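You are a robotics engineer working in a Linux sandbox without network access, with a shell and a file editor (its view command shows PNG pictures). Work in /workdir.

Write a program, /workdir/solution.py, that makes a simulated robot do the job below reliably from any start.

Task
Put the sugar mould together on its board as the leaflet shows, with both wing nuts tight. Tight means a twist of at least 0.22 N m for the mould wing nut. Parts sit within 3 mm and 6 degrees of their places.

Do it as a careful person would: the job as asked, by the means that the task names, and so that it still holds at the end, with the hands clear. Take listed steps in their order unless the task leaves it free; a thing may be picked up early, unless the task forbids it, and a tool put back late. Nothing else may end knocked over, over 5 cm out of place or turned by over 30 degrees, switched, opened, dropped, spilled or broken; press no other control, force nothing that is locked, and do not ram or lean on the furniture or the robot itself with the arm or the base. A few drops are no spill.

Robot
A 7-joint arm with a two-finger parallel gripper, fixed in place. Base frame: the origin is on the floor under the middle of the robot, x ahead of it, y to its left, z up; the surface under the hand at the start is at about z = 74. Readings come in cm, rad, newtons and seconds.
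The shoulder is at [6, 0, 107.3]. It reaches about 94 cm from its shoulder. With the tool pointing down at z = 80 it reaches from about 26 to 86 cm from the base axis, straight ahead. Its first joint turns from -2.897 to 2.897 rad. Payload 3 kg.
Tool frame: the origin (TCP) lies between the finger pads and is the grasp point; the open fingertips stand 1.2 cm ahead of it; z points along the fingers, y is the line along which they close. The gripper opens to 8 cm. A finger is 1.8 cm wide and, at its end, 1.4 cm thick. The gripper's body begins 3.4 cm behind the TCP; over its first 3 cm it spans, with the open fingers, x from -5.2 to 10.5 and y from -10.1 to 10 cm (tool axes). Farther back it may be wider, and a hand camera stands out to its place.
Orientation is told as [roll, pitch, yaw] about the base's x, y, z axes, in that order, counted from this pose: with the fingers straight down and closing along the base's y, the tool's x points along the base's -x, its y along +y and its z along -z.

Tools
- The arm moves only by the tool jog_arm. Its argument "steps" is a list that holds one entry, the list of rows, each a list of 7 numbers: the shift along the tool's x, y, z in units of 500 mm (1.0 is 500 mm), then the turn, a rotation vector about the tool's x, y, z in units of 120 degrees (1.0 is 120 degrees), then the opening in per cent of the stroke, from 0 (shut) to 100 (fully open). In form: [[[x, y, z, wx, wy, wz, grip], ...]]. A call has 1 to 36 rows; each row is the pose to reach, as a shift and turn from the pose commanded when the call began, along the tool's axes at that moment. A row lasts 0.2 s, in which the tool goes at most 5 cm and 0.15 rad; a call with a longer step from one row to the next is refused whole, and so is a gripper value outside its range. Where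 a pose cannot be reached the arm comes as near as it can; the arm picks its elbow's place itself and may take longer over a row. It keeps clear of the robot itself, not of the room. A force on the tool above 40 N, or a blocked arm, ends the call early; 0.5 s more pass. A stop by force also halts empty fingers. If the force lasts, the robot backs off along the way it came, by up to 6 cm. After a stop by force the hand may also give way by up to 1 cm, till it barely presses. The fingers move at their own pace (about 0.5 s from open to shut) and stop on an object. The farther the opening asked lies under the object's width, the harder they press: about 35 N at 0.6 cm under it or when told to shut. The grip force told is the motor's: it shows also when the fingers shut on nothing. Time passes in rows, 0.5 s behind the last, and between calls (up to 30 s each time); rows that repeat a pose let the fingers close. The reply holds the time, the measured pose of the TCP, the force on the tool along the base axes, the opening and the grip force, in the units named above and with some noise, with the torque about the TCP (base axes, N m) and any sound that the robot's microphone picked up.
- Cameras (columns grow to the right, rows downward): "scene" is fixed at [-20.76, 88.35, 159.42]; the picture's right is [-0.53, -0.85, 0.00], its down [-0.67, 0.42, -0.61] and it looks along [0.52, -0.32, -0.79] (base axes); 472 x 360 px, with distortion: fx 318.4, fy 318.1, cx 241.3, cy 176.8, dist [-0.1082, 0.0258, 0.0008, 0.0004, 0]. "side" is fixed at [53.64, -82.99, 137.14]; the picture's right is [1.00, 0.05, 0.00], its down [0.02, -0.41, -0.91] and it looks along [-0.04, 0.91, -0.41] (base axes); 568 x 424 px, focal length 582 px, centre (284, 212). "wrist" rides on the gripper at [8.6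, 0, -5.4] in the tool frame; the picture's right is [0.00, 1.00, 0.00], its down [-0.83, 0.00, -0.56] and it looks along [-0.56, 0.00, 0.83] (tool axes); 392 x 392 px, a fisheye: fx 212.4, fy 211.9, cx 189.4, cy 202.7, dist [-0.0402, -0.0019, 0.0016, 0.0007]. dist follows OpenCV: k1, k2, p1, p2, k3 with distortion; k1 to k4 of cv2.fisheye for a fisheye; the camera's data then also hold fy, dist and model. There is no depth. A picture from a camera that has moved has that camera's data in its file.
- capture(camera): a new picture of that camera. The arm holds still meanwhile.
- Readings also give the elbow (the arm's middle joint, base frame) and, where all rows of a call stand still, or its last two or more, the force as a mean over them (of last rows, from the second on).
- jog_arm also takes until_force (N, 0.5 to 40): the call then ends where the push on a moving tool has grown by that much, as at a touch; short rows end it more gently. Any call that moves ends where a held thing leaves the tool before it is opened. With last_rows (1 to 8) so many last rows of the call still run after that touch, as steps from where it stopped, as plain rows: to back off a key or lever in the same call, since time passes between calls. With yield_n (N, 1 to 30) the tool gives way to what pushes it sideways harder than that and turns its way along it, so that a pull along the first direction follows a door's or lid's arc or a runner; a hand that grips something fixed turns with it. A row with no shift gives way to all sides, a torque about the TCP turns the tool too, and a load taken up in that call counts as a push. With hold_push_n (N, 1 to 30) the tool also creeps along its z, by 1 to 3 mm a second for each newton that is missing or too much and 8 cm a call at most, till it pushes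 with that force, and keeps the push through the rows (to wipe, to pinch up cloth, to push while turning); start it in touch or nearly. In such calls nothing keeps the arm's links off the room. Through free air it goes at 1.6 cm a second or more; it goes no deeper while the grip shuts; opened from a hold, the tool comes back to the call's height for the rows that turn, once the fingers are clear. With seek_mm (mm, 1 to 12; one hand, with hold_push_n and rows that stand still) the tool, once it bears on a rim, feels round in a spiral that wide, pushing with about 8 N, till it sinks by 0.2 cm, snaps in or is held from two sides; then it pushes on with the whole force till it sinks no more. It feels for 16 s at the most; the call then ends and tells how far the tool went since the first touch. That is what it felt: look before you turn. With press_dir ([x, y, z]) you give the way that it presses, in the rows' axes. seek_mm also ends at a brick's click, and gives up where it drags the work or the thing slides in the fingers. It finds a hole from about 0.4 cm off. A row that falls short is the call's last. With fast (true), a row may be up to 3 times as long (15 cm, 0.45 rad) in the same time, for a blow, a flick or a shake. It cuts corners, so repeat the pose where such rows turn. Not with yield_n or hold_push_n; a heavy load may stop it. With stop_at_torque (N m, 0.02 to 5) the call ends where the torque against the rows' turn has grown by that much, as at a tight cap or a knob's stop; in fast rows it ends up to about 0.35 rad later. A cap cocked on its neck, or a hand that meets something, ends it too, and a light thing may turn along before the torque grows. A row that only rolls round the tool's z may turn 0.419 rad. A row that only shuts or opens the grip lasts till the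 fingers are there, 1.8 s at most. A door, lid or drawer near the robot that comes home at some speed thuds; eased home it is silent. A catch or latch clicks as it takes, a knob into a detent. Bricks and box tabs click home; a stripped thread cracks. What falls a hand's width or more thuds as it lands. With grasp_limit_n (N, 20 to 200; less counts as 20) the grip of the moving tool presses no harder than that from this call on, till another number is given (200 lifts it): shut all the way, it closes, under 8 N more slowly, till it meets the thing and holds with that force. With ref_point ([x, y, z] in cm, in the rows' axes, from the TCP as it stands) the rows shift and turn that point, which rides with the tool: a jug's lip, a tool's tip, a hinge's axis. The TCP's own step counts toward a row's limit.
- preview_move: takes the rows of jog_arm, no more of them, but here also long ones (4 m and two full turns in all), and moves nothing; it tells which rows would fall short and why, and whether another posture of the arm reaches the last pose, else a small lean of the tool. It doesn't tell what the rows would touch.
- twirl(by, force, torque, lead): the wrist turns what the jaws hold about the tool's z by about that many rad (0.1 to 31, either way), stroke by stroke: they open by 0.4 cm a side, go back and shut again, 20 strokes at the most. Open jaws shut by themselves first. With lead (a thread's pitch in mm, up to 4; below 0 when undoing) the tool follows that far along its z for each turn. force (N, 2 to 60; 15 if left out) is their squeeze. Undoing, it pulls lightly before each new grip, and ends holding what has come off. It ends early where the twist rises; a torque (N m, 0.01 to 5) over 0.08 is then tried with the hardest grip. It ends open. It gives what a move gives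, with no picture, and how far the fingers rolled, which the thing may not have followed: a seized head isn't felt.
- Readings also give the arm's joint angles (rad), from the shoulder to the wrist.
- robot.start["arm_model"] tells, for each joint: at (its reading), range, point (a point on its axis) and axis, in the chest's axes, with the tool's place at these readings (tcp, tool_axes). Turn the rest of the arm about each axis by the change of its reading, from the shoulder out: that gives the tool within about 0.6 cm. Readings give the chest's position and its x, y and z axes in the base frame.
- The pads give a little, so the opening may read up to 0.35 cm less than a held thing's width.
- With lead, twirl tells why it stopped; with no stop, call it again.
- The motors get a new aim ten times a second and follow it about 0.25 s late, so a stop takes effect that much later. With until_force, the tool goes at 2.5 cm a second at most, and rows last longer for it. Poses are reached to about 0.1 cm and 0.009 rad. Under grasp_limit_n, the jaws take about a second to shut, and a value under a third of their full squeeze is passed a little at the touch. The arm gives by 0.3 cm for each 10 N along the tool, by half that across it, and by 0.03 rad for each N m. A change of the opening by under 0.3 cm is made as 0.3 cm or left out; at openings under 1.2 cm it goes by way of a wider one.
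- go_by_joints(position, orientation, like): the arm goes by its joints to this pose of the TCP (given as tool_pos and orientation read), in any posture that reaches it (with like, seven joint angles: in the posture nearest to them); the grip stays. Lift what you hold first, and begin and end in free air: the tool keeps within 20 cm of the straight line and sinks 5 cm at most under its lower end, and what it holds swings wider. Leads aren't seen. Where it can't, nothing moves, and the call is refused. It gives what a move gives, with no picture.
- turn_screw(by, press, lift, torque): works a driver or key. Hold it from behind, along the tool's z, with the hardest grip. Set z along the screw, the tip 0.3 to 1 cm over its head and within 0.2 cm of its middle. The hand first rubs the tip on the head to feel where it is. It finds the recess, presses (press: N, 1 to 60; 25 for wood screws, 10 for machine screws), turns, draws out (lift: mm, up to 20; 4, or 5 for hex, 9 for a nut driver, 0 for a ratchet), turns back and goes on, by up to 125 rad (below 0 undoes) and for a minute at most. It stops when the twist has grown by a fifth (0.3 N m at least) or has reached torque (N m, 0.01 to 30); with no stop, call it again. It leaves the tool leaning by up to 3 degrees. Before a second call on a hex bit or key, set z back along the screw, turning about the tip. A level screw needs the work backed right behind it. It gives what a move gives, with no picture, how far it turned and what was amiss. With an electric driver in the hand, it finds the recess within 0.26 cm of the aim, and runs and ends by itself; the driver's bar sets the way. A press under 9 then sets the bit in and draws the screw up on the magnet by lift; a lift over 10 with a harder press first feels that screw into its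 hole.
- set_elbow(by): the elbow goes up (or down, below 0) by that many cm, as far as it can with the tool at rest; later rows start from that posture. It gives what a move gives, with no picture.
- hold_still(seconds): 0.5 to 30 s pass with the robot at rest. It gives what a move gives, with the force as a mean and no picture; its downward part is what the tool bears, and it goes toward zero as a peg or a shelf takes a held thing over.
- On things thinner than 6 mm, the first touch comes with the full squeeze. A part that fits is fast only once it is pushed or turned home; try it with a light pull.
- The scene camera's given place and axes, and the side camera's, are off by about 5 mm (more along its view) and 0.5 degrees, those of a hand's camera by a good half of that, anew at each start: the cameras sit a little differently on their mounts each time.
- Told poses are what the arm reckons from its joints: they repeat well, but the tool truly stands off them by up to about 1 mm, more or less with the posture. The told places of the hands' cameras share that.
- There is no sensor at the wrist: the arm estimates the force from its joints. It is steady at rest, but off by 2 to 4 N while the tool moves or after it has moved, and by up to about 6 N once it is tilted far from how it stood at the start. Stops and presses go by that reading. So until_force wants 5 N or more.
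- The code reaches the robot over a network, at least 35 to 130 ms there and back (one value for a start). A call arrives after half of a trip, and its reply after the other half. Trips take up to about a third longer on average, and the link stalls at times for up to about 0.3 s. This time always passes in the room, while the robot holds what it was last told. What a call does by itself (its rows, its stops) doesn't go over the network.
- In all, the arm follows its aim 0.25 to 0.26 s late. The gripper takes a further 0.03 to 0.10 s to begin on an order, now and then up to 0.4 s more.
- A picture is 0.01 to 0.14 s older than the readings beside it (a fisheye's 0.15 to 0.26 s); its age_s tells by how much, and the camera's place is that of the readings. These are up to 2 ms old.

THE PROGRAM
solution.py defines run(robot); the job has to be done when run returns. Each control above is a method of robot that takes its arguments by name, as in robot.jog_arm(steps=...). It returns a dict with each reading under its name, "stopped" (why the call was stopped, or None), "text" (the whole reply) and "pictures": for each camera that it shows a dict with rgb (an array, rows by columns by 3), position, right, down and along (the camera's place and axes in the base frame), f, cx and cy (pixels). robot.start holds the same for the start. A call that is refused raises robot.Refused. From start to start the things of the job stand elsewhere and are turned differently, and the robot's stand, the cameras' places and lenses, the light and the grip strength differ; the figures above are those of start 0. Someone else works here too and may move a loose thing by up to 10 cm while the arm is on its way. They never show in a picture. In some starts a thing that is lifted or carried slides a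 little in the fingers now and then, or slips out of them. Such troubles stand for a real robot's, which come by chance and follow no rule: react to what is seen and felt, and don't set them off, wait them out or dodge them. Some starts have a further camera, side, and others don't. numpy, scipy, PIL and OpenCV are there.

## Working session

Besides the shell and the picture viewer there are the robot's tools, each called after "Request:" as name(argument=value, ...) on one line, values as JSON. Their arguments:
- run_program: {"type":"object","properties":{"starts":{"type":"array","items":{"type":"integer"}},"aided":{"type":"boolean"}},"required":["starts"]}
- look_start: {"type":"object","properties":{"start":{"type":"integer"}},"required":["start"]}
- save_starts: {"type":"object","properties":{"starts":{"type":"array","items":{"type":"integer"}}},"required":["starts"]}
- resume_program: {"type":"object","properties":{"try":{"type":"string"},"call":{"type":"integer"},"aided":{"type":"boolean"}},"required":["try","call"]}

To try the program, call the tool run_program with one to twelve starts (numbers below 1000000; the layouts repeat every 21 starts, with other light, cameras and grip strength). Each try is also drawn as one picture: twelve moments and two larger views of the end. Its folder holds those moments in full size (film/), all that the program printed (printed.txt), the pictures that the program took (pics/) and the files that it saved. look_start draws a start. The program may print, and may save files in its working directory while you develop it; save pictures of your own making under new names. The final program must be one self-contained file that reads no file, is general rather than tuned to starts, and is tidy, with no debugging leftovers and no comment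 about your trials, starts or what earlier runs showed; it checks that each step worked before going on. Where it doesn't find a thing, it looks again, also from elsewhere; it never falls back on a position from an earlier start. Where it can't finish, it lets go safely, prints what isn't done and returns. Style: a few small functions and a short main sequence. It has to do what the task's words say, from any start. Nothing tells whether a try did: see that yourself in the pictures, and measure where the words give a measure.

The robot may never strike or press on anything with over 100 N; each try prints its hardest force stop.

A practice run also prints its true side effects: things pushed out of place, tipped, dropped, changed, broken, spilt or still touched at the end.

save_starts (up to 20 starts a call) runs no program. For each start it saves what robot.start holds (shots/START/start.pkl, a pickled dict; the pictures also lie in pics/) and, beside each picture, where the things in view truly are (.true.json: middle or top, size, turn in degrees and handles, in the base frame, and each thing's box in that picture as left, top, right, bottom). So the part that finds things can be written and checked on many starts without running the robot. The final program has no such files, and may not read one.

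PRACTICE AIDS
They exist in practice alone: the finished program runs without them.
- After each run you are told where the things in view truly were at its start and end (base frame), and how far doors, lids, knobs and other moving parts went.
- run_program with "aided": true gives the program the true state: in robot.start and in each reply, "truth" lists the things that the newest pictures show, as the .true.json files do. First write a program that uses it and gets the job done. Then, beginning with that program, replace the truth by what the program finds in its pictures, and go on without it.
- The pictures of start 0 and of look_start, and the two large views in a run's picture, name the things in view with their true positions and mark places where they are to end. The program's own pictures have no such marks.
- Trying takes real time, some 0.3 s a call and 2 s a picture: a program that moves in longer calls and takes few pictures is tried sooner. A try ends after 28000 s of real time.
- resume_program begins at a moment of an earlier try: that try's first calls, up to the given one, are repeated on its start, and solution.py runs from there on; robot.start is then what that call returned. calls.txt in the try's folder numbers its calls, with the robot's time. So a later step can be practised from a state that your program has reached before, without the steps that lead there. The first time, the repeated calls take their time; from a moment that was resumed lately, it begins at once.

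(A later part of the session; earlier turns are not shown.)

```bash
cd /workdir; ls; wc -l src/*.py solution.py; cat mk.sh; cat ed.py
```

```text
cal.pkl
d2.py
dv.py
e1.py
ed.py
find_test.py
found.pkl
mk.sh
pics
plan_test.py
runs
shots
show.py
sm.py
solution.py
src
start0
t1.py
t2.py
t3.py
t4.py
t5.py
t6.py
t7.py
t8.py
t9.py
up.py
v
    38 src/arm0.py
    27 src/board0.py
    66 src/dev.py
    53 src/geo.py
    91 src/p0_head.py
   198 src/p1_shapes.py
   162 src/p2_fit.py
    73 src/p3_find.py
   114 src/p4_arm.py
   193 src/p5_plan.py
   109 src/p6_bench.py
   115 src/p7_job.py
   164 src/p8_act.py
   118 src/p9_main.py
    17 src/x1.py
    20 src/x2.py
     8 src/x3.py
    34 src/x4.py
    14 src/x5.py
    35 src/x6.py
    33 src/x7.py
    36 src/x8.py
    11 src/xr.py
  1414 solution.py
  3143 total
#!/bin/sh
cat src/p[0-9]*.py "$@" > solution.py
def sub(f,a,b,n=1):
    f='/workdir/src/'+f; s=open(f).read(); assert a in s,(f,a); open(f,'w').write(s.replace(a,b,n))
def between(f,a,b,new):
    f='/workdir/src/'+f; s=open(f).read(); i=s.index(a); j=s.index(b,i) if b else len(s); open(f,'w').write(s[:i]+new+s[j:])
```

```bash
cd /workdir; cat src/p0_head.py src/p1_shapes.py src/p2_fit.py
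```

```text
"""Assembles the sugar mould: rails, pegs, end blocks, slats, combs, clamp bars, wing nuts.

Lengths are in cm and angles in rad. A pose is a 4 x 4 matrix in the base frame.
"""
import copy
import functools
import itertools
from dataclasses import dataclass, field

import cv2
import numpy as np
from numpy.linalg import inv, norm
from scipy import ndimage
from scipy.spatial import ConvexHull, cKDTree
from scipy.spatial.transform import Rotation

PI = np.pi
TABLE = 74.0
SHOULDER = np.array([6.0, 0.0, 107.3])
FINGERS_DOWN = np.diag([-1.0, 1.0, -1.0, 1.0])


# ---------------------------------------------------------------- poses

def pose(place=(0, 0, 0), axes=np.eye(3)):
    T = np.eye(4)
    T[:3, :3], T[:3, 3] = axes, place
    return T


def shift(x=0.0, y=0.0, z=0.0):
    return pose((x, y, z))


def turn(axis, angle):
    return pose(axes=Rotation.from_euler(axis, angle).as_matrix())


def nudge(six):
    """The pose given by a shift and a rotation vector."""
    return pose(six[:3], cv2.Rodrigues(np.array(six[3:], float))[0])


def gap(A, B):
    """The shift and rotation vector that lead from pose A to pose B, in A's axes."""
    D = inv(A) @ B
    return np.r_[D[:3, 3], Rotation.from_matrix(D[:3, :3]).as_rotvec()]


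def apply(T, points):
    return np.asarray(points) @ T[:3, :3].T + T[:3, 3]


def flat(x, y, yaw=0.0, z=TABLE):
    return shift(x, y, z) @ turn("z", yaw)


def raised(T, by):
    return shift(z=by) @ T


def spun(T, angle, spot=(0, 0, 0)):
    """The pose T, turned about the upright through a spot given in its own frame."""
    return shift(*apply(T, spot)) @ turn("z", angle) @ shift(*-apply(T, spot)) @ T


def wrap(angle):
    return (angle + PI) % (2 * PI) - PI


def unit(v):
    return v / (norm(v, axis=-1, keepdims=True) + 1e-12)


def bearing(point):
    return np.arctan2(point[..., 1] - SHOULDER[1], point[..., 0] - SHOULDER[0])


def heading_of(T):
    """Where the pose's x axis points, seen from above."""
    return np.arctan2(T[1, 0], T[0, 0])


def line(poses, step):
    """Poses that lead in even steps from the first pose through the others."""
    path = []
    for A, B in zip(poses, poses[1:]):
        way = gap(A, B)
        n = int(max(norm(way[:3]) / step, norm(way[3:]) / 0.12)) + 1
        path += [A @ nudge(way * (i + 1) / n) for i in range(n)]
    return path


# ---------------------------------------------------------------- shapes

def box(xs, ys, zs):
    return np.array(list(itertools.product(xs, ys, zs)), float)


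def lathe(*rings, x=0.0, y=0.0):
    """A round piece about the z axis; each ring is (radius, height)."""
    a = np.arange(24) * PI / 12
    return np.vstack([np.c_[x + r * np.cos(a), y + r * np.sin(a), np.full(24, z)] for r, z in rings])


def lands(half, notches):
    """What is left of the span -half..half between the notches (middle, width)."""
    cuts = sorted([-half, half] + [m + s * w / 2 for m, w in notches for s in (-1, 1)])
    return list(zip(cuts[::2], cuts[1::2]))


def both(half):
    return -half, half


class Shape:
    """A union of convex pieces, with points sampled along its edges and the rims of its holes."""

    def __init__(self, pieces, holes=(), step=0.25):
        hulls = [ConvexHull(p) for p in pieces]
        self.faces = [np.unique(h.equations.round(6) + 0.0, axis=0) for h in hulls]
        self.corners = np.vstack(pieces)
        self.low, self.high = self.corners.min(0), self.corners.max(0)
        self.middle = (self.low + self.high) / 2
        rows = np.vstack([self.edges(h, step) for h in hulls] + [self.rim(*h) for h in holes])
        p, a, b = rows[:, :3], rows[:, 6:9], rows[:, 9:]
        buried = self.holds(p + 0.02 * a - 0.01 * b) | self.holds(p + 0.02 * b - 0.01 * a) | self.holds(p + 0.02 * (a + b))
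        self.points, self.tangents, self.face_a, self.face_b = np.hsplit(rows[~buried], 4)

    def joined(self, other, T):
        """This shape together with another that lies at T."""
        both_, R = copy.copy(self), T[:3, :3].T
        both_.faces = self.faces + [f @ inv(T) for f in other.faces]
        both_.points = np.vstack([self.points, apply(T, other.points)])
        for name in ("tangents", "face_a", "face_b"):
            setattr(both_, name, np.vstack([getattr(self, name), getattr(other, name) @ R]))
        return both_

    def cloud(self):
        """Points on the edges and faces, for keeping clear of the shape."""
        grid = box(*[np.linspace(a, b, int((b - a) / 1.2) + 2) for a, b in zip(self.low, self.high)])
        return np.vstack([self.points[::2], self.corners, grid[self.distance(grid) < 0.01]])

    def core(self):
        """Points well inside the shape."""
        grid = box(*[np.linspace(a, b, 9) for a, b in zip(self.low, self.high)])
        return grid[self.distance(grid) < -0.1]

    def resting(self, T):
        """The pose, turned like T, in which the shape rests on a level top with its middle over the origin."""
        T = pose(axes=T[:3, :3])
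        return shift(*-apply(T, self.middle)[:2], -apply(T, self.corners)[:, 2].min()) @ T

    @staticmethod
    def edges(hull, step):
        rows = []
        for i, neighbours in enumerate(hull.neighbors):
            for k, j in enumerate(neighbours):
                a, b = hull.equations[i, :3], hull.equations[j, :3]
                if j > i and a @ b < 0.9999:
                    p, q = hull.points[np.delete(hull.simplices[i], k)]
                    n = max(1, round(norm(q - p) / step))
                    rows += [np.r_[p + (q - p) * (m + 0.5) / n, unit(q - p), a, b] for m in range(n)]
        return np.array(rows)

    @staticmethod
    def rim(x, y, z, radius):
        out = np.array([(np.cos(a), np.sin(a), 0) for a in np.arange(16) * PI / 8])
        up = np.tile([0.0, 0.0, 1.0], (16, 1))
        return np.c_[[x, y, z + 0.015] + radius * out, np.cross(up, out), up, -out]

    def holds(self, points):
        return np.any([(points @ f[:, :3].T + f[:, 3]).max(1) < 0 for f in self.faces], axis=0)

    def hides(self, eye, points):
        """Which of the points lie behind this shape, as seen from the eye."""
        hidden = np.zeros(len(points), bool)
        for f in self.faces:
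            start, slope = f[:, :3] @ eye + f[:, 3], (points - eye) @ f[:, :3].T + 1e-12
            cross = -start / slope
            hidden |= np.where(slope < 0, cross, 0).max(1, initial=0) < np.where(slope > 0, cross, 1).min(1, initial=1)
        return hidden

    def distance(self, points):
        """The distance of each point from the shape (about; below zero inside)."""
        return np.min([(points @ f[:, :3].T + f[:, 3]).max(1) for f in self.faces], axis=0)


def hand_pieces(opening):
    """The gripper's convex pieces in the tool frame: two fingers, body, boxes, flange."""
    pieces = []
    for s in (-1, 1):
        def slab(y0, y1, z):
            return box(both(1.0), (s * (opening / 2 + y0), s * (opening / 2 + y1)), [z])
        pieces += [np.vstack([slab(0, 1.45, 1.15), slab(0, 1.45, -0.85)]),
                   np.vstack([slab(0.8, 1.5, -0.85), slab(1.7, 2.6, -2.5)]),
                   np.vstack([slab(0.9, 2.6, -2.5), slab(0.9, 2.6, -3.6)])]
    body = np.vstack([box(both(x), both(10.3), [z]) for x, z in ((1.9, -3.4), (2.6, -5.5), (3.2, -11.5))])
    return pieces + [body, box((-5.3, -2.6), both(2.5), (-8.6, -4.6)), box((7.9, 11.1), both(1.5), (-8.6, -5.1)),
                     lathe((4.6, -11.0), (4.6, -24.0))]


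@functools.lru_cache(None)
def hand(opening):
    """The fingers and the rest of the gripper, as two shapes."""
    pieces = hand_pieces(opening)
    return Shape(pieces[:6], step=50), Shape(pieces[6:], step=50)


# Each part has its origin under its middle, with x along its length. A peg's origin is under its head.
DECK, GROOVE, STUD_TOP = 2.4, 2.0, 7.6        # heights over the table: board's top, grooves' floor, studs' tips
RAIL_Y, STUD_X, PEG_X, COMB_Y = 7.9, 13.4, 6.3, 2.4
SLAT_XS = (-8.4, -4.2, 0.0, 4.2, 8.4)

BOARD = Shape([box(both(17.0), both(10.5), (0, GROOVE))]
              + [box(both(17.0), ys, (GROOVE, DECK)) for ys in lands(10.5, [(y, 2.38) for y in both(RAIL_Y)])]
              + [box((s * 15.7, s * 17.0), (y - 1.19, y + 1.19), (GROOVE, DECK)) for s in (-1, 1) for y in both(RAIL_Y)],
              [(x, y, GROOVE, 0.47) for x in both(PEG_X) for y in both(RAIL_Y)], step=0.4)
STUDS = Shape([lathe((0.4, DECK), (0.4, STUD_TOP), x=x) for x in both(STUD_X)])
RAIL = Shape([box(both(15.6), (-1.1, 0.5), (0, 3.2))]
             + [box(xs, (0.5, 1.1), (0, 3.2))
                for xs in lands(15.6, [(x, 0.95) for x in SLAT_XS] + [(x, 2.55) for x in both(STUD_X)])],
             [(x, 0, 3.2, 0.5) for x in both(PEG_X)])
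BLOCK = Shape([box(both(7.325), (-1.2, 0.52), (0, 2.8))]
              + [box(xs, (0.52, 1.2), (0, 2.8)) for xs in lands(7.325, [(x, 1.0) for x in both(COMB_Y)])],
              [(0, 0, 2.8, 0.53)])
SLAT = Shape([box(both(7.325), both(0.395), (0, 1.35))]
             + [box(xs, both(0.395), (1.35, 2.8)) for xs in lands(7.325, [(x, 1.0) for x in both(COMB_Y)])])
COMB = Shape([box(both(12.8), both(0.395), (1.45, 2.8))]
             + [box(xs, both(0.395), (0, 1.45)) for xs in lands(12.8, [(x, 1.0) for x in SLAT_XS])])
BAR = Shape([box(both(9.9), both(1.3), (0.8, 2.0))] + [box((s * 9.15, s * 9.9), both(1.3), (0, 0.8)) for s in (-1, 1)],
            [(0, 0, 2.0, 0.54)])
PEG = Shape([lathe((0.9, 0), (0.9, 1.6)), lathe((0.46, 0), (0.46, -4.05), (0.26, -4.4))], step=0.15)
WING = ((0.75, 0.3), (1.93, 0.95), (2.1, 1.65), (1.93, 2.22), (1.3, 2.22), (0.75, 1.15))
FACET = 0.245                                 # gripped this much askew, the wing tips lie flat on the pads
NUT = Shape([lathe((0.8, 0), (0.8, 1.2))]
            + [np.array([(s * x, y, z) for x, z in WING for y in both(0.15)]) for s in (-1, 1)], step=0.15)
LEAFLET = Shape([box(both(21.0), (0, 29.7), (-0.3, 0))], step=0.5)       # leans back; origin at its lower edge
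LEAFLET_FOOT = Shape([box(both(21.0), both(1.0), (0, 0.5))])
PEG_STAND = Shape([box(both(4.0), both(4.0), (0, 2.4))])
ROBOT_FOOT = lathe(*[(11.0, z) for z in np.arange(TABLE, 120, 3.0)], x=SHOULDER[0])


@dataclass(eq=False)
class Kind:
    """A kind of part. slack holds six freedoms in the base's axes, slide in the part's own."""
    name: str
    shape: Shape
    colour: str
    seats: list                 # its places in the board's frame
    turns: int                  # in how many ways, turned about the upright, it fits a place
    stops: tuple                # heights over its seat where it is lined up, and the last one, where it is let go
    rests: list                 # how it can be turned when it lies loose; the usual way comes first
    slack: tuple = (0.5, 0.5, 0.1, 0.005, 0.005, 0.05)      # how far a coarse sighting may be off
    slide: tuple = (0.5, 0.1, 0.2, 0.02, 0.08, 0.015)       # how far it may be off in the fingers

    @property
    def round(self):
        return self.turns > 2


SIDES = [turn("x", n * PI / 2) for n in range(4)]
ROLLS = [turn("zx", (n * PI / 10, PI / 2)) for n in (0, -1, 1)]        # a lying nut rolls onto a facet of its hub

RAILS = Kind("side rail", RAIL, "brown", [flat(0, RAIL_Y, PI, GROOVE), flat(0, -RAIL_Y, 0, GROOVE)], 1, (1.4, 0), SIDES)
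PEGS = Kind("locking peg", PEG, "yellow", [shift(x, y, 5.2) for y in (RAIL_Y, -RAIL_Y) for x in both(PEG_X)], 24, (5.2, 3.0),
            [turn("x", 1.462), SIDES[2]], (0.5, 0.5, 0.04, 0.01, 0.01, 0.2), (0.1, 0.15, 0.15, 0.05, 0.02, 0))
BLOCKS = Kind("end block", BLOCK, "rust", [flat(s * STUD_X, 0, s * PI / 2, DECK) for s in (-1, 1)], 1, (6.0, 3.5, 0), SIDES)
SLATS = Kind("cross slat", SLAT, "beech", [flat(x, 0, PI / 2, DECK) for x in SLAT_XS], 2, (3.6, 0), SIDES[:3])
COMBS = Kind("long comb", COMB, "rust", [shift(0, y, DECK) for y in both(COMB_Y)], 2, (3.6, 0), SIDES[:3])
BARS = Kind("clamp bar", BAR, "red", [flat(x, 0, PI / 2, 4.4) for x in both(STUD_X)], 2, (3.3, 0), SIDES[:3])
NUTS = Kind("wing nut", NUT, "yellow", [shift(x, 0, 6.4) for x in both(STUD_X)], 24, (2.0, 0.8),
            ROLLS + SIDES[:1], (0.5, 0.5, 0.04, 0.07, 0.07, 0.2), (0.15, 0.2, 0.15, 0.12, 0.06, 0.06))
KINDS = (RAILS, PEGS, BLOCKS, SLATS, COMBS, BARS, NUTS)


@dataclass(eq=False)
class Part:
    kind: Kind
    pose: np.ndarray

    @property
    def cloud(self):
        return apply(self.pose, self.kind.shape.cloud)

    def overlaps(self, other):
        return np.mean(other.kind.shape.distance(apply(inv(other.pose), self.cloud)) < 0.1) > 0.25


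# ---------------------------------------------------------------- pictures and fitting

# log(red / green), log(green / blue) and log(brightness), each counted from the table's
TINTS = {"table": (0, 0, 0), "brown": (0.41, -0.04, -0.15), "rust": (0.72, 0.09, 0.15), "red": (1.03, -0.11, 0.35),
         "beech": (0.44, 0.2, 0.65), "yellow": (0.42, 0.56, 0.5), "deck": (0.34, 0.02, 0.45), "pale": (0.22, -0.06, 0.8)}
GROUND = ("table", "deck", "pale")
WRIST_CAMERA = shift(8.62, 0, -5.41) @ turn("xz", (-0.597, PI / 2))       # as it is told, in the tool frame


class View:
    """One picture with its camera. The wrist camera's needs the jaws' opening; mount corrects its told pose."""

    def __init__(self, picture, opening=None, mount=np.eye(4)):
        self.rgb = picture["rgb"].astype(np.float32)
        self.told = pose(picture["position"], np.c_[picture["right"], picture["down"], picture["along"]])
        self.focal = np.array([picture["f"], picture.get("fy", picture["f"])])
        self.centre = np.array([picture["cx"], picture["cy"]])
        self.dist = np.r_[picture.get("dist", []), np.zeros(5)]
        self.fisheye = picture.get("model") == "fisheye"
        self.tool, self.mount = self.told @ inv(WRIST_CAMERA), mount
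        self.hand = None if opening is None else Shape(hand_pieces(opening)[:7], step=50)

    @property
    def camera(self):
        return self.told @ self.mount

    def pixels(self, seen):
        """Pixel positions of points given in the camera's axes."""
        k, r = self.dist, np.hypot(seen[..., 0], seen[..., 1]) + 1e-9
        if self.fisheye:
            a = np.arctan2(r, seen[..., 2])
            bent = a * (1 + np.polyval([k[3], k[2], k[1], k[0], 0], a * a))
        else:
            a = np.minimum(r / np.maximum(seen[..., 2], 1e-3), 1.5)
            bent = a * (1 + np.polyval([k[4], k[1], k[0], 0], a * a))
        return self.centre + self.focal * seen[..., :2] * (bent / r)[..., None]

    def project(self, points):
        return self.pixels(apply(inv(self.camera), points))

    @staticmethod
    def sample(px, image, how=cv2.INTER_LINEAR):
        return cv2.remap(image, px.astype(np.float32), None, how)

    def colours(self):
        """For each of the known colours, a picture of how likely each pixel is to have it."""
        red, green, blue = np.log(cv2.GaussianBlur(self.rgb, (0, 0), 0.7) + 6).transpose(2, 0, 1)
        tint = np.dstack([red - green, green - blue, (red + green + blue) / 3])
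        lit = tint[(tint[..., 2] > 3) & (tint[..., 1] > 0)]
        tint -= np.median(lit[lit[:, 0] < np.percentile(lit[:, 0], 5) + 0.08], axis=0)
        odds = {name: 1 / (1 + (((tint - t) / (0.07, 0.06, 0.5)) ** 2).sum(2)) ** 4 for name, t in TINTS.items()}
        total = sum(odds.values())
        return {name: (o / total).astype(np.float32) for name, o in odds.items()}

    def shows(self, points):
        """Which points (base frame) lie inside the picture and not behind the gripper."""
        px = self.project(points)
        inside = ((px > 4) & (px < np.array(self.rgb.shape[1::-1]) - 5)).all(1)
        if self.fisheye:
            inside &= norm(px - self.centre, axis=1) < 0.93 * self.focal[0]
        if self.hand:
            to_tool = inv(self.tool)
            inside &= ~self.hand.hides(apply(to_tool, self.camera[:3, 3]), apply(to_tool, points))
        return inside


def hue(part, views):
    """How much of the part's colour the views show where it is thought to be."""
    core = apply(part.pose, part.kind.shape.core)
    odds = np.concatenate([v.sample(v.project(core[None]), v.colours[part.kind.colour])[0][v.shows(core)] for v in views])
    return odds.sum() / max(len(odds), 1)


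def outline(view, shape, T, others=(), outer=False):
    """Indices of the shape's edge points that the view shows, if the shape lies at T. outer: its silhouette only."""
    eye = apply(inv(T), view.camera[:3, 3])
    sight = unit(eye - shape.points)
    a, b = (sight * shape.face_a).sum(1), (sight * shape.face_b).sum(1)
    crease = ((shape.face_a * shape.face_b).sum(1) < 0.6) & (a > 0)
    index = np.flatnonzero((a * b < 0) | (crease & (not outer)))
    lifted = shape.points[index] + 0.02 * (shape.face_a[index] + shape.face_b[index])
    index, lifted = (x[view.shows(apply(T, lifted))] for x in (index, lifted))
    clear = ~shape.hides(eye, lifted - 50 * outer * sight[index])
    for other, U in others:
        clear &= ~other.hides(apply(inv(U), view.camera[:3, 3]), apply(inv(U) @ T, lifted))
    return index[clear]


def find_edges(view, shape, T, index, reach, ground=()):
    """Looks across each edge, within reach (cm), for the sharpest change of colour or for where the ground begins.

    Gives the edge points, the picture's normals there, the pixels found and the contrast.
    """
    points = shape.points[index]
    px = view.project(apply(T, points))
    along = unit(view.project(apply(T, points + 0.02 * shape.tangents[index])) - px)
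    across = along[:, ::-1] * [1, -1]
    outward = view.project(apply(T, points + 0.02 * (shape.face_a + shape.face_b)[index])) - px
    across[(across * outward).sum(1) < 0] *= -1
    span = np.clip(reach * view.focal[0] / norm(apply(T, points) - view.camera[:3, 3], axis=1), 1.6, 20)
    steps = np.arange(-np.ceil(span.max()) - 2, np.ceil(span.max()) + 2.1, 0.5)
    ray = px[:, None] + steps[:, None] * across[:, None]
    image = sum(view.colours[colour] for colour in ground) if ground else view.rgb
    profile = sum(view.sample(ray + s * along[:, None], image, cv2.INTER_CUBIC) for s in (-0.8, 0, 0.8)) / 3
    slope = ndimage.gaussian_filter1d(profile, 1.2, axis=1, order=1) * 2
    if ground:
        slope = slope * (slope > 0.1)
    else:
        slope = np.sqrt((slope ** 2).sum(2) + 3 * ((slope - slope.mean(2, keepdims=True)) ** 2).sum(2))
        slope /= profile.mean((1, 2))[:, None] + 15
    peak = (slope >= np.roll(slope, 1, 1)) & (slope > np.roll(slope, -1, 1)) & (abs(steps) <= span[:, None])
    merit = np.sqrt(slope) * peak * np.exp(-0.7 * (steps / span[:, None]) ** 2)
    best, rows = merit.argmax(1).clip(1, len(steps) - 2), np.arange(len(px))
    left, top, right = (slope[rows, best + d] for d in (-1, 0, 1))
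    offset = steps[best] + 0.25 * ((left - right) / (left - 2 * top + right - 1e-9)).clip(-1, 1)
    contrast = top * (merit.max(1) > 0)
    pairs = cKDTree(px).query_pairs(6, output_type="ndarray")
    i, j = np.r_[pairs, pairs[:, ::-1]].T
    apart = abs(((px[j] - px[i]) * across[i]).sum(1))
    contrast[i[(apart > 0.5) & (apart < 2.2) & (abs((along[i] * along[j]).sum(1)) > 0.97)]] *= 0.2
    return points, across, px + offset[:, None] * across, contrast


def fit(shape, T, views, spread, reaches=(0.3, 0.15, 0.06), others=(), ground=(), level=False, mount_spread=(0,) * 6):
    """Moves the shape from pose T till its edges lie on those in the views. Gives the pose and the share that do.

    spread is how far each of the six freedoms may be off, in the shape's axes or, with level, in the base's. With
    ground, the longer reaches look for the silhouette against these colours. With mount_spread the views' camera
    mount is fitted too.
    """
    spread, state, mounts = np.r_[spread, mount_spread], np.zeros(12), [view.mount for view in views]
    free, pivot = np.flatnonzero(spread), shift(*apply(T, shape.middle)) if level else T
    rest = inv(pivot) @ T

    def misses(state):
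        placed, moved = pivot @ nudge(state[:6]) @ rest, nudge(state[6:])
        return np.concatenate([((view.pixels(apply(inv(view.told @ mount @ moved) @ placed, p)) - px) * n).sum(1)
                               for view, mount, (p, n, px, _) in found])

    for reach in reaches:
        placed, found, against = pivot @ nudge(state[:6]) @ rest, [], ground if reach > 0.35 else ()
        for view, mount in zip(views, mounts):
            index = outline(view, shape, placed, others, bool(against))
            if len(index) > 5:
                found.append((view, mount, find_edges(view, shape, placed, index, reach, against)))
        if not found:
            return T, 0.0
        contrast = np.concatenate([edges[3] for _, _, edges in found])
        trust = np.clip(contrast / 0.25, 0, 1) ** 2
        for _ in range(4):
            miss = misses(state)
            J = np.array([misses(state + 1e-4 * np.eye(12)[k]) - miss for k in free]).T / 1e-4
            scale = max(0.3, 4 * reach, 1.2 * np.median(abs(miss[trust >= min(0.1, trust.max())])))
            weight = trust / (1 + (miss / (1.5 * scale)) ** 2) ** 2 / (3 * scale) ** 2
            H = J.T @ (J * weight[:, None]) + np.diag(spread[free] ** -2.0)
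            state[free] -= np.linalg.solve(H, J.T @ (weight * miss) + state[free] / spread[free] ** 2)
        for view, mount in zip(views, mounts):
            view.mount = mount @ nudge(state[6:])
    return pivot @ nudge(state[:6]) @ rest, np.mean((abs(misses(state)) < 0.7) & (contrast > 0.05))
```

```bash
cd /workdir; cat src/p3_find.py src/p4_arm.py src/p5_plan.py
```

```text
# ---------------------------------------------------------------- finding things

class Chart:
    """A map of a patch of the table, seen from above; xs and ys are its limits in the given frame."""

    def __init__(self, views, frame, xs, ys, cell=0.2):
        self.views, self.frame, self.cell = views, frame, cell
        self.x, self.y = np.meshgrid(*[low + cell * np.arange(5 * round((high - low) / cell / 5)) for low, high in (xs, ys)])
        self.free = np.ones(self.x.shape, bool)         # the cells where things are to be looked for

    def cells(self, height):
        return apply(self.frame, np.dstack([self.x, self.y, np.full_like(self.x, height)]))

    def paint(self, colours, height):
        """How well the views agree that each cell has one of these colours at this height. Steep views count most."""
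        coarse, agree, weights = self.cells(height)[2::5, 2::5], 0, 1e-4
        for view in self.views:
            seen = ndimage.minimum_filter(view.shows(coarse.reshape(-1, 3)).reshape(coarse.shape[:2]), 3)
            steep = unit(view.camera[:3, 3] - coarse)[..., 2].clip(0)
            px, weight = (cv2.resize(a.astype(np.float32), None, fx=5, fy=5) for a in (view.project(coarse), seen * steep ** 6))
            agree = agree + weight * np.log1p(6 * view.sample(px, sum(view.colours[c] for c in colours)))
            weights = weights + weight
        return np.expm1(agree / weights) / 6

    def match(self, painted, shape, rest, count, rim=1.3):
        """The places where the resting shape's outline best fits the paint, as (score, pose)."""
        reach = int((norm(shape.corners, axis=1).max() + rim) / self.cell) + 1
        spots = np.dstack(np.meshgrid(*[np.arange(-reach, reach + 1) * self.cell] * 2, 0.0))
        inside = shape.hides(apply(inv(rest), (0, 0, 1e4)), apply(inv(rest), spots.reshape(-1, 3)))
        inside = inside.reshape(spots.shape[:2])
        away = ndimage.distance_transform_edt(~inside) * self.cell
        around = (away > 0.25) & (away < rim)
        stencil = (inside / inside.sum() - around / around.sum()).astype(np.float32)
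        best, yaws = np.full_like(painted, -1), np.zeros_like(painted)
        for yaw in np.arange(0, 2 * PI, 2.5 / reach):
            turning = cv2.getRotationMatrix2D((reach, reach), -np.degrees(yaw), 1)
            score = cv2.filter2D(painted, -1, cv2.warpAffine(stencil, turning, stencil.shape))
            yaws[score > best], best = yaw, np.maximum(best, score)
        peaks = np.argwhere(best == ndimage.maximum_filter(best, int(3 / self.cell)))
        peaks = sorted(map(tuple, peaks), key=lambda p: -best[p])[:count]
        return [(best[p], self.frame @ flat(self.x[p], self.y[p], yaws[p], 0) @ rest) for p in peaks]


def near(views, T, radius=30):
    return [v for v in views if norm(v.camera[:2, 3] - T[:2, 3]) < radius] or views


def pin_down(kind, T, views, others, askew):
    """Fits a part that was coarsely sighted at T, also turned end for end. Gives (pose, share)."""
    slack = (0.7, 0.7, 0.7, 0.15 if kind.round else 0.03, 0.15, 0.15) if askew else kind.slack
    turned = [] if kind.turns == 2 and T[2, 2] > 0.9 else [spun(T, PI, kind.shape.middle)]
    fits = [fit(kind.shape, U, near(views, T), slack, (1.0, 0.5, 0.2, 0.08), others, GROUND, not askew) for U in [T] + turned]
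    return max(fits, key=lambda f: f[1])


def find_leaflet(chart):
    """The leaflet, by its lower edge behind the board."""
    paper = chart.paint(["pale", "deck"], 0.2) * (chart.y > 12) * (abs(chart.x) < 45)
    T = chart.match(paper, LEAFLET_FOOT, shift(), 1, rim=2.5)[0][1]
    if T[:3, 1] @ chart.frame[:3, 1] < 0:
        T = T @ turn("z", PI)
    T = T @ shift(0, -1.0, 0.2) @ turn("x", PI / 3)
    return fit(LEAFLET, T, chart.views, (1, 0.5, 0.5, 0.05, 0.03, 0.03), (1.5, 0.8, 0.4, 0.15), ground=["table"])[0]


def sight_parts(chart, free, kind, rest, level, count):
    """The places where parts of this kind may lie, turned like rest, on a top at this level: (score, pose)."""
    rest = kind.shape.resting(rest)
    top = min(apply(rest, kind.shape.corners)[:, 2].max(), 0.9 if kind.round else 9)
    painted = chart.paint([kind.colour], level + top) * free
    return [(score, raised(T, level)) for score, T in chart.match(painted, kind.shape, rest, count) if score > 0.25]


# ---------------------------------------------------------------- the arm

class Joints:
    """The arm's kinematics, for many postures at once."""

    def __init__(self, start):
        model, chest = start["arm_model"], pose(start["chest position"], np.transpose(start["chest axes"]))
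        self.at, self.tool = np.array(model["at"]), chest @ pose(model["tcp"], np.transpose(model["tool_axes"]))
        self.low, self.high = np.transpose(model["range"])
        self.points, self.axes = apply(chest, model["point"]), unit(np.array(model["axis"]) @ chest[:3, :3].T)

    def forward(self, q):
        """The tool's pose, a point on each joint's axis, and the axes."""
        T, points, axes = np.tile(np.eye(4), (len(q), 1, 1)), [], []
        for angle, point, axis in zip((q - self.at).T, self.points, self.axes):
            points.append(T[:, :3, :3] @ point + T[:, :3, 3])
            axes.append(T[:, :3, :3] @ axis)
            step = np.tile(np.eye(4), (len(q), 1, 1))
            step[:, :3, :3] = Rotation.from_rotvec(np.outer(angle, axis)).as_matrix()
            step[:, :3, 3] = point - step[:, :3, :3] @ point
            T = T @ step
        return T @ self.tool, np.stack(points, 1), np.stack(axes, 1)

    def inverse(self, tools, seeds=None):
        """Elbow-up postures for these tool poses, and how far each keeps from the arm's limits (below 0: none)."""
        tools = np.array(tools)
        if seeds is None:
            azimuth = bearing(tools[:, :3, 3])
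            heading = np.arctan2(tools[:, 1, 1] - tools[:, 1, 0], tools[:, 0, 1] - tools[:, 0, 0]) - PI / 4
            middle = (self.low[6] + self.high[6]) / 2
            seeds = np.tile([0, 0.3, 0, 1.8, 0, 1.1, 0], (len(tools), 1))
            seeds[:, 0], seeds[:, 6] = azimuth, middle + wrap(azimuth - heading - middle)
        q, ease = np.array(seeds), np.array([1, 1, 0.1, 1, 1, 1, 1])
        for _ in range(30):
            T, points, axes = self.forward(q)
            twist = Rotation.from_matrix(tools[:, :3, :3] @ T[:, :3, :3].transpose(0, 2, 1)).as_rotvec()
            miss = np.c_[tools[:, :3, 3] - T[:, :3, 3], 20 * twist]
            J = np.dstack([np.cross(axes, T[:, None, :3, 3] - points), 20 * axes]) * ease[:, None]
            step = (J @ np.linalg.solve(J.transpose(0, 2, 1) @ J + np.eye(6), miss[..., None]))[..., 0] * ease
            q = np.clip(q + step / np.maximum(1, abs(step).max(1, keepdims=True) / 0.4), self.low, self.high)
        margin = np.minimum(q - self.low, self.high - q)
        margin[:, 3] = np.minimum(margin[:, 3], q[:, 3] - 0.47)
        return q, np.where(norm(miss, axis=1) < 0.1, margin.min(1), -1.0)


class Arm:
    """Moves the robot and keeps what it last told."""

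    def __init__(self, robot):
        self.robot, self.mount, self.bias, self.grip = robot, np.eye(4), np.zeros(3), 8.0
        self.held = None                    # the part in the fingers, in the tool's frame
        self.origin = None                  # where it was taken from
        self.note(robot.start)
        self.joints = Joints(robot.start)

    def note(self, reply):
        self.reply, self.opening, self.q = reply, reply["gripper_width"], np.array(reply["joint angles"])
        self.tool = shift(*reply["tool_pos"] + self.bias) @ turn("xyz", reply["orientation"]) @ FINGERS_DOWN
        return not reply["stopped"] and "out of reach" not in reply["text"]

    def follow(self, path, **options):
        """Goes through the poses, one to a row. False if the arm was stopped or fell short."""
        for first in range(0, len(path), 36):
            steps = [gap(self.tool, T) for T in path[first:first + 36]]
            rows = [[*s[:3] / 50, *s[3:] / np.radians(120), self.grip / 0.08] for s in steps]
            if not self.note(self.robot.jog_arm(steps=[np.array(rows).tolist()], **options)):
                return False
        return True

    def move(self, *poses, step=2.5, **options):
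        """Goes in straight lines through the poses and comes to rest."""
        return self.follow(line([self.tool, *poses], step) + [poses[-1]], **options)

    def swing(self, postures, end):
        """Goes by the joints through the postures, in a few stages, to the end pose."""
        tools = np.array([*self.joints.forward(postures[:-1])[0], end])
        for stage in np.array_split(np.arange(1, len(tools)), int(abs(postures[-1] - postures[0]).max() / 1.8) + 1):
            T = tools[stage[-1]] @ FINGERS_DOWN
            try:
                went = self.note(self.robot.go_by_joints(
                    position=(T[:3, 3] - self.bias).tolist(), like=postures[stage[-1]].tolist(),
                    orientation=Rotation.from_matrix(T[:3, :3]).as_euler("xyz").tolist()))
            except self.robot.Refused:
                went = self.move(*tools[stage], step=4.5)
            if not went:
                return False
        return True

    def roll(self, angle, step=0.4, **options):
        """Turns about the tool's z."""
        turns = np.linspace(0, angle, int(abs(angle) / step) + 2)[1:]
        return self.follow([self.tool @ turn("z", a) for a in turns], **options)

        self.grip = opening
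        return self.follow([self.tool] * 4)

    def settle(self, goal, spot):
        """Brings a spot (tool frame) close to where the goal has it: the motors take their aim in coarse steps."""
        self.move(goal, step=1.0)
        for slack in np.linspace(0.02, 0.06, 9):
            miss = apply(goal, spot) - apply(self.tool, spot)
            yaw = Rotation.from_matrix(goal[:3, :3] @ self.tool[:3, :3].T).as_rotvec()[2]
            if norm(miss[:2]) < slack and abs(yaw) < 0.005:
                break
            self.move(shift(*miss) @ spun(self.tool, yaw * (abs(yaw) >= 0.005), spot))

    def look(self):
        """Takes a picture. Its camera's pose also tells the tool's more exactly than the readings do."""
        view = View(self.robot.capture(camera="wrist")["pictures"]["wrist"], self.opening, self.mount)
        self.tool, self.bias = view.tool, self.bias + (view.tool - self.tool)[:3, 3]
        return view


# ---------------------------------------------------------------- planning

HOVER = 5.5


@dataclass(eq=False)
class Grip:
    """A way to take a part. The poses are the tool's, in the part's frame: as it waits, comes, and then holds."""
    cost: float
    width: float
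    opening: float
    wait: np.ndarray
    come: np.ndarray
    hold: np.ndarray


def release(kind, width):
    """How far the fingers open to let go of a part in the mould."""
    return round(width + (1.8 if kind.round else 0.8), 1)


def stands(T):
    """Whether a wooden part at this pose stands on its end."""
    return abs(T[2, 0]) > 0.9


def grips_on_wood(part, quarters):
    """Across two faces, from the part's top or from a side so many quarter turns round from it.

    Pitch and lean are for parts that lie far out, close in or hemmed in.
    """
    kind, (length, half, top) = part.kind, part.kind.shape.high
    offsets = {RAILS: (0, 2.1, 4.2, 6.3, 8.4, 10.5), BLOCKS: (0, 3.9, 5.0), SLATS: (0, 1.0, 4.0, 4.9),
               COMBS: (2.1, 6.3, 10.3), BARS: (0, 2.5, 5.0)}[kind]
    deep = 0.6 if kind is BARS else top / 2
    section = shift(z=top - deep) @ turn("x", quarters * PI / 2)
    half, deep = (deep, half) if quarters % 2 else (half, deep)
    for x, end, pitch, lean in itertools.product(sorted({s * x for x in offsets for s in (-1, 1)}), (0, PI),
                                                 np.arange(-2, 4) * 0.2, np.arange(-3, 4) * 0.16):
        height = max(deep - 0.3 + 0.5 * abs(pitch), 1.15 * np.cos(pitch) + abs(np.sin(pitch)) + 0.15 - deep)
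        over = section @ turn("z", end) @ shift(x, 0, height)
        hold = over @ turn("y", -pitch) @ FINGERS_DOWN
        come, wait = (over @ shift(z=abs(lean) + up) @ turn("x", lean) @ turn("y", -pitch) @ FINGERS_DOWN for up in (0, HOVER))
        near_end = apply(inv(hold) @ over, (-length - x, 0, deep - height))
        unseen = kind is not RAILS and near_end[0] - 8.6 > 0.25 * (near_end[2] + 5.4)
        cost = (0.15 if kind is RAILS else 0.3) * abs(x) + 2 * abs(pitch) + 10 * abs(lean) + 3 * unseen
        for play in (1.5, 0.8):
            yield Grip(cost + 0.4 / play, 2 * half, round(2 * half + play + 2 * abs(lean), 1), wait, come, hold)


def round_grip(part, cost, middle, width, opening, heading, slant, lean=0.0):
    """A grip at this point on a peg's or nut's axis, as deep as the table allows."""
    axis, opening, by_tips = part.pose[:3, 2], round(opening, 1), part.kind is NUTS and width > 4
    across = unit(np.cross(axis, (0, 0, 1)))
    if by_tips:
        across = part.pose[:3, 0] * (1 if part.pose[:3, 0] @ across > 0 else -1)
    frame = pose(apply(part.pose, (0, 0, middle)), np.c_[-axis, across, np.cross(across, axis)])
    tool = frame @ turn("z", heading) @ turn("x", lean) @ turn("y", -slant) @ FINGERS_DOWN
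    tool, steep = tool @ shift(np.clip(tool[2, 0], -0.45, 0.45)), max(-tool[2, 2], 0.01)
    floor = part.pose[2, 3] - 0.9 if TABLE + 2 < part.pose[2, 3] < TABLE + 6.5 else TABLE
    back = max(0.2, (floor + 0.3 * steep - apply(tool, hand(opening)[0].corners)[:, 2].min()) / steep)
    tool, up = tool @ shift(z=-back), unit((0, 0, 1) - tool[2, 1] * tool[:3, 1])
    cost += 100 * (steep < 0.6 or back > (0.95 if by_tips else 1.05))
    return Grip(cost, width, opening, *inv(part.pose) @ [shift(*HOVER * up) @ tool, tool, tool])


def grips_to_upend(part):
    """A peg by its head, a nut by its wing tips; the fingers slant toward the end that has to go down."""
    middle, width, skews = (0.8, 1.8, [0]) if part.kind is PEGS else (1.65, 4.1, both(FACET))
    for slant, end, skew, play in itertools.product((0, 0.15, 0.3, 0.45, 0.58, 0.7, 1.1, 1.5), (0, PI), skews, (1.5, 0.8)):
        cost = 2 * max(0, 0.7 - slant) + 0.4 / play
        yield round_grip(part, cost, middle, width, width + play, end + skew, slant * np.cos(end))


def grips_to_fetch(part):
    """Any grip that serves to carry a lying peg or nut: (cost, point on its axis, width, span to clear, heading)."""
    holds = ([(0, 0.8, 1.8, 1.8, 0), (0.7, -1.4, 0.9, 0.9, 0), (1.0, -2.9, 0.9, 0.9, 0)] if part.kind is PEGS else
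             [(0, 1.65, 4.1, 4.1, skew) for skew in both(FACET)] + [(1.0, 0.7, 1.45, 2.8, PI / 2)])
    for (cost, middle, width, span, heading), end, slant, lean, play in itertools.product(
            holds, (0, PI), np.arange(-2, 5) * 0.18, (0, -0.15, 0.15), (1.4, 0.7)):
        if not lean or span < 3:
            extra = 2 * abs(slant) + 10 * abs(lean) + 0.4 / play
            yield round_grip(part, cost + extra, middle, width, span + play, heading + end, slant, lean)


def touches(part):
    """Ways to put the shut fingers on the part's top."""
    cloud = part.cloud
    x, y, z = cloud[cloud[:, 2] > cloud[:, 2].max() - 0.2].mean(0)
    for n, pitch in itertools.product(range(12), (0, 0.3, 0.55)):
        tool = flat(x, y, heading_of(part.pose) + n * PI / 6, z) @ turn("y", -pitch) @ FINGERS_DOWN @ shift(-(pitch > 0), 0, -1.15)
        yield Grip(4 * pitch, 0, 0, *inv(part.pose) @ [raised(tool, HOVER), tool, tool])


def top_side(part):
    """How many quarter turns about its length a wooden part's uppermost side lies from its top."""
    return 0 if stands(part.pose) else max(range(4), key=lambda n: (part.pose @ turn("x", n * PI / 2))[2, 2])


def grips_to_fit(part):
    """The grips with which the part can go straight into the mould."""
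    if part.kind.round:
        return grips_to_upend(part)
    return [] if top_side(part) else grips_on_wood(part, 0)


def grips_to_move(part):
    return grips_to_fetch(part) if part.kind.round else grips_on_wood(part, top_side(part))


def room(tool, opening, obstacles, wrist, floor=TABLE):
    """How far the fingers, and how far the hand and wrist, keep from things and from the floor."""
    obstacles = obstacles[norm(obstacles - tool[:3, 3], axis=1) < 40]
    close = apply(inv(tool), obstacles[norm(obstacles - tool[:3, 3], axis=1) < 22])
    fingers, body = (min(shape.distance(points).min(initial=9), apply(tool, shape.corners)[:, 2].min() - floor)
                     for shape, points in zip(hand(opening), (close[norm(close, axis=1) < 9], close)))
    return fingers, min(body, min(norm(obstacles - wrist, axis=1).min(initial=20), wrist[2] - TABLE) - 7)


def effort(joints, tools, openings, obstacles, rise=5):
    """The cost of working at each of these tool poses, and of rising from there; infinite where it can't be done."""
    q, margin = joints.inverse(tools)
    margin = np.minimum(margin, joints.inverse(shift(z=rise) @ tools, q)[1])
    wrists, costs = joints.forward(q)[1][:, 5], np.full(len(q), np.inf)
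    for i in np.flatnonzero(margin > 0.03):
        fingers, body = room(tools[i], openings[i], obstacles, wrists[i])
        space = min(5 * fingers, body)
        if space > 0.3:
            costs[i] = 0.15 / margin[i] + 0.7 / min(space, 2)
    return costs


def choose(joints, part, grips, goals, obstacles, limit):
    """The best way, at a cost under the limit, to take the part and bring it to one of the goals: (cost, grip, goal)."""
    grips, best = sorted(grips, key=lambda g: g.cost), (limit, None, None)
    while grips and grips[0].cost + 1 < best[0]:
        batch, grips = grips[:24], grips[24:]
        taking = effort(joints, np.array([part.pose @ g.come for g in batch]), [g.opening for g in batch], obstacles)
        ways = [(g.cost + t, g, goal) for g, t in zip(batch, taking) if g.cost + t + 0.5 < best[0] for goal in goals]
        if ways:
            setting = effort(joints, np.array([goal @ g.hold for _, g, goal in ways]),
                             [release(part.kind, g.width) for _, g, _ in ways], obstacles)
            best = min([best] + [(c + s, g, goal) for (c, g, goal), s in zip(ways, setting)], key=lambda w: w[0])
    return best


def choose_slide(joints, bench, part, obstacles):
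    """The best way to slide a hemmed-in part under a fingertip to where it can be gripped: (cost, touch, goal)."""
    def space(T):
        return part.kind.shape.distance(apply(inv(T), obstacles)).min()

    _, touch, _ = choose(joints, part, touches(part), [part.pose], obstacles, 30)
    ways, least, table = [(np.inf, None, None)], min(space(part.pose) - 0.1, 0.5), cKDTree(bench.spots[:, :2])
    tippy = part.kind in (SLATS, COMBS) and not top_side(part)
    for angle in heading_of(part.pose) + np.arange(0, 12, 6 if tippy else 1) * PI / 6 if touch else []:
        for distance in np.arange(1, 16):
            slid = Part(part.kind, shift(distance * np.cos(angle), distance * np.sin(angle)) @ part.pose)
            if space(slid.pose) < least or np.isinf(effort(joints, (slid.pose @ touch.hold)[None], [0], obstacles)[0]):
                break
            if distance % 3 == 0 and table.query(slid.pose[:2, 3])[0] < 8:
                cost = choose(joints, slid, grips_to_move(slid), [slid.pose], obstacles, 5)[0]
                ways.append((cost + 0.1 * distance - 0.3 * min(space(slid.pose), 4), touch, slid.pose))
    return min(ways, key=lambda w: w[0])


def plan(joints, bench, kind, seat):
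    """The next move toward filling the seat: (part, grip, goal, whether the goal is the seat).

    A part that can't go straight there is first laid down anew, stood on its end if it has fallen over, or slid free.
    """
    goals = [bench.board @ raised(seat, kind.stops[-1]) @ turn("z", 2 * PI * i / kind.turns) for i in range(kind.turns)]
    parts = [(part, bench.obstacles(part)) for part in bench.loose if part.kind is kind]
    if not parts:
        raise Mishap("no %s was found" % kind.name)
    for limit in (6, 16):
        ways = [(*choose(joints, part, grips_to_fit(part), goals, obstacles, limit), part) for part, obstacles in parts]
        _, grip, goal, part = min(ways, key=lambda w: w[0])
        if grip:
            return part, grip, goal, True
        for part, obstacles in parts:
            for places in bench.places(part):
                places = [T for T in places
                          if choose(joints, Part(kind, T), grips_to_fit(Part(kind, T)), goals, obstacles, 5)[1]]
                _, grip, goal = choose(joints, part, grips_to_move(part), places, obstacles, limit)
                if grip:
                    return part, grip, goal, False
    for part, obstacles in parts:
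        _, touch, goal = choose_slide(joints, bench, part, obstacles)
        if touch:
            return part, touch, goal, False
    raise Mishap("no way was found to take the %s" % kind.name)
```

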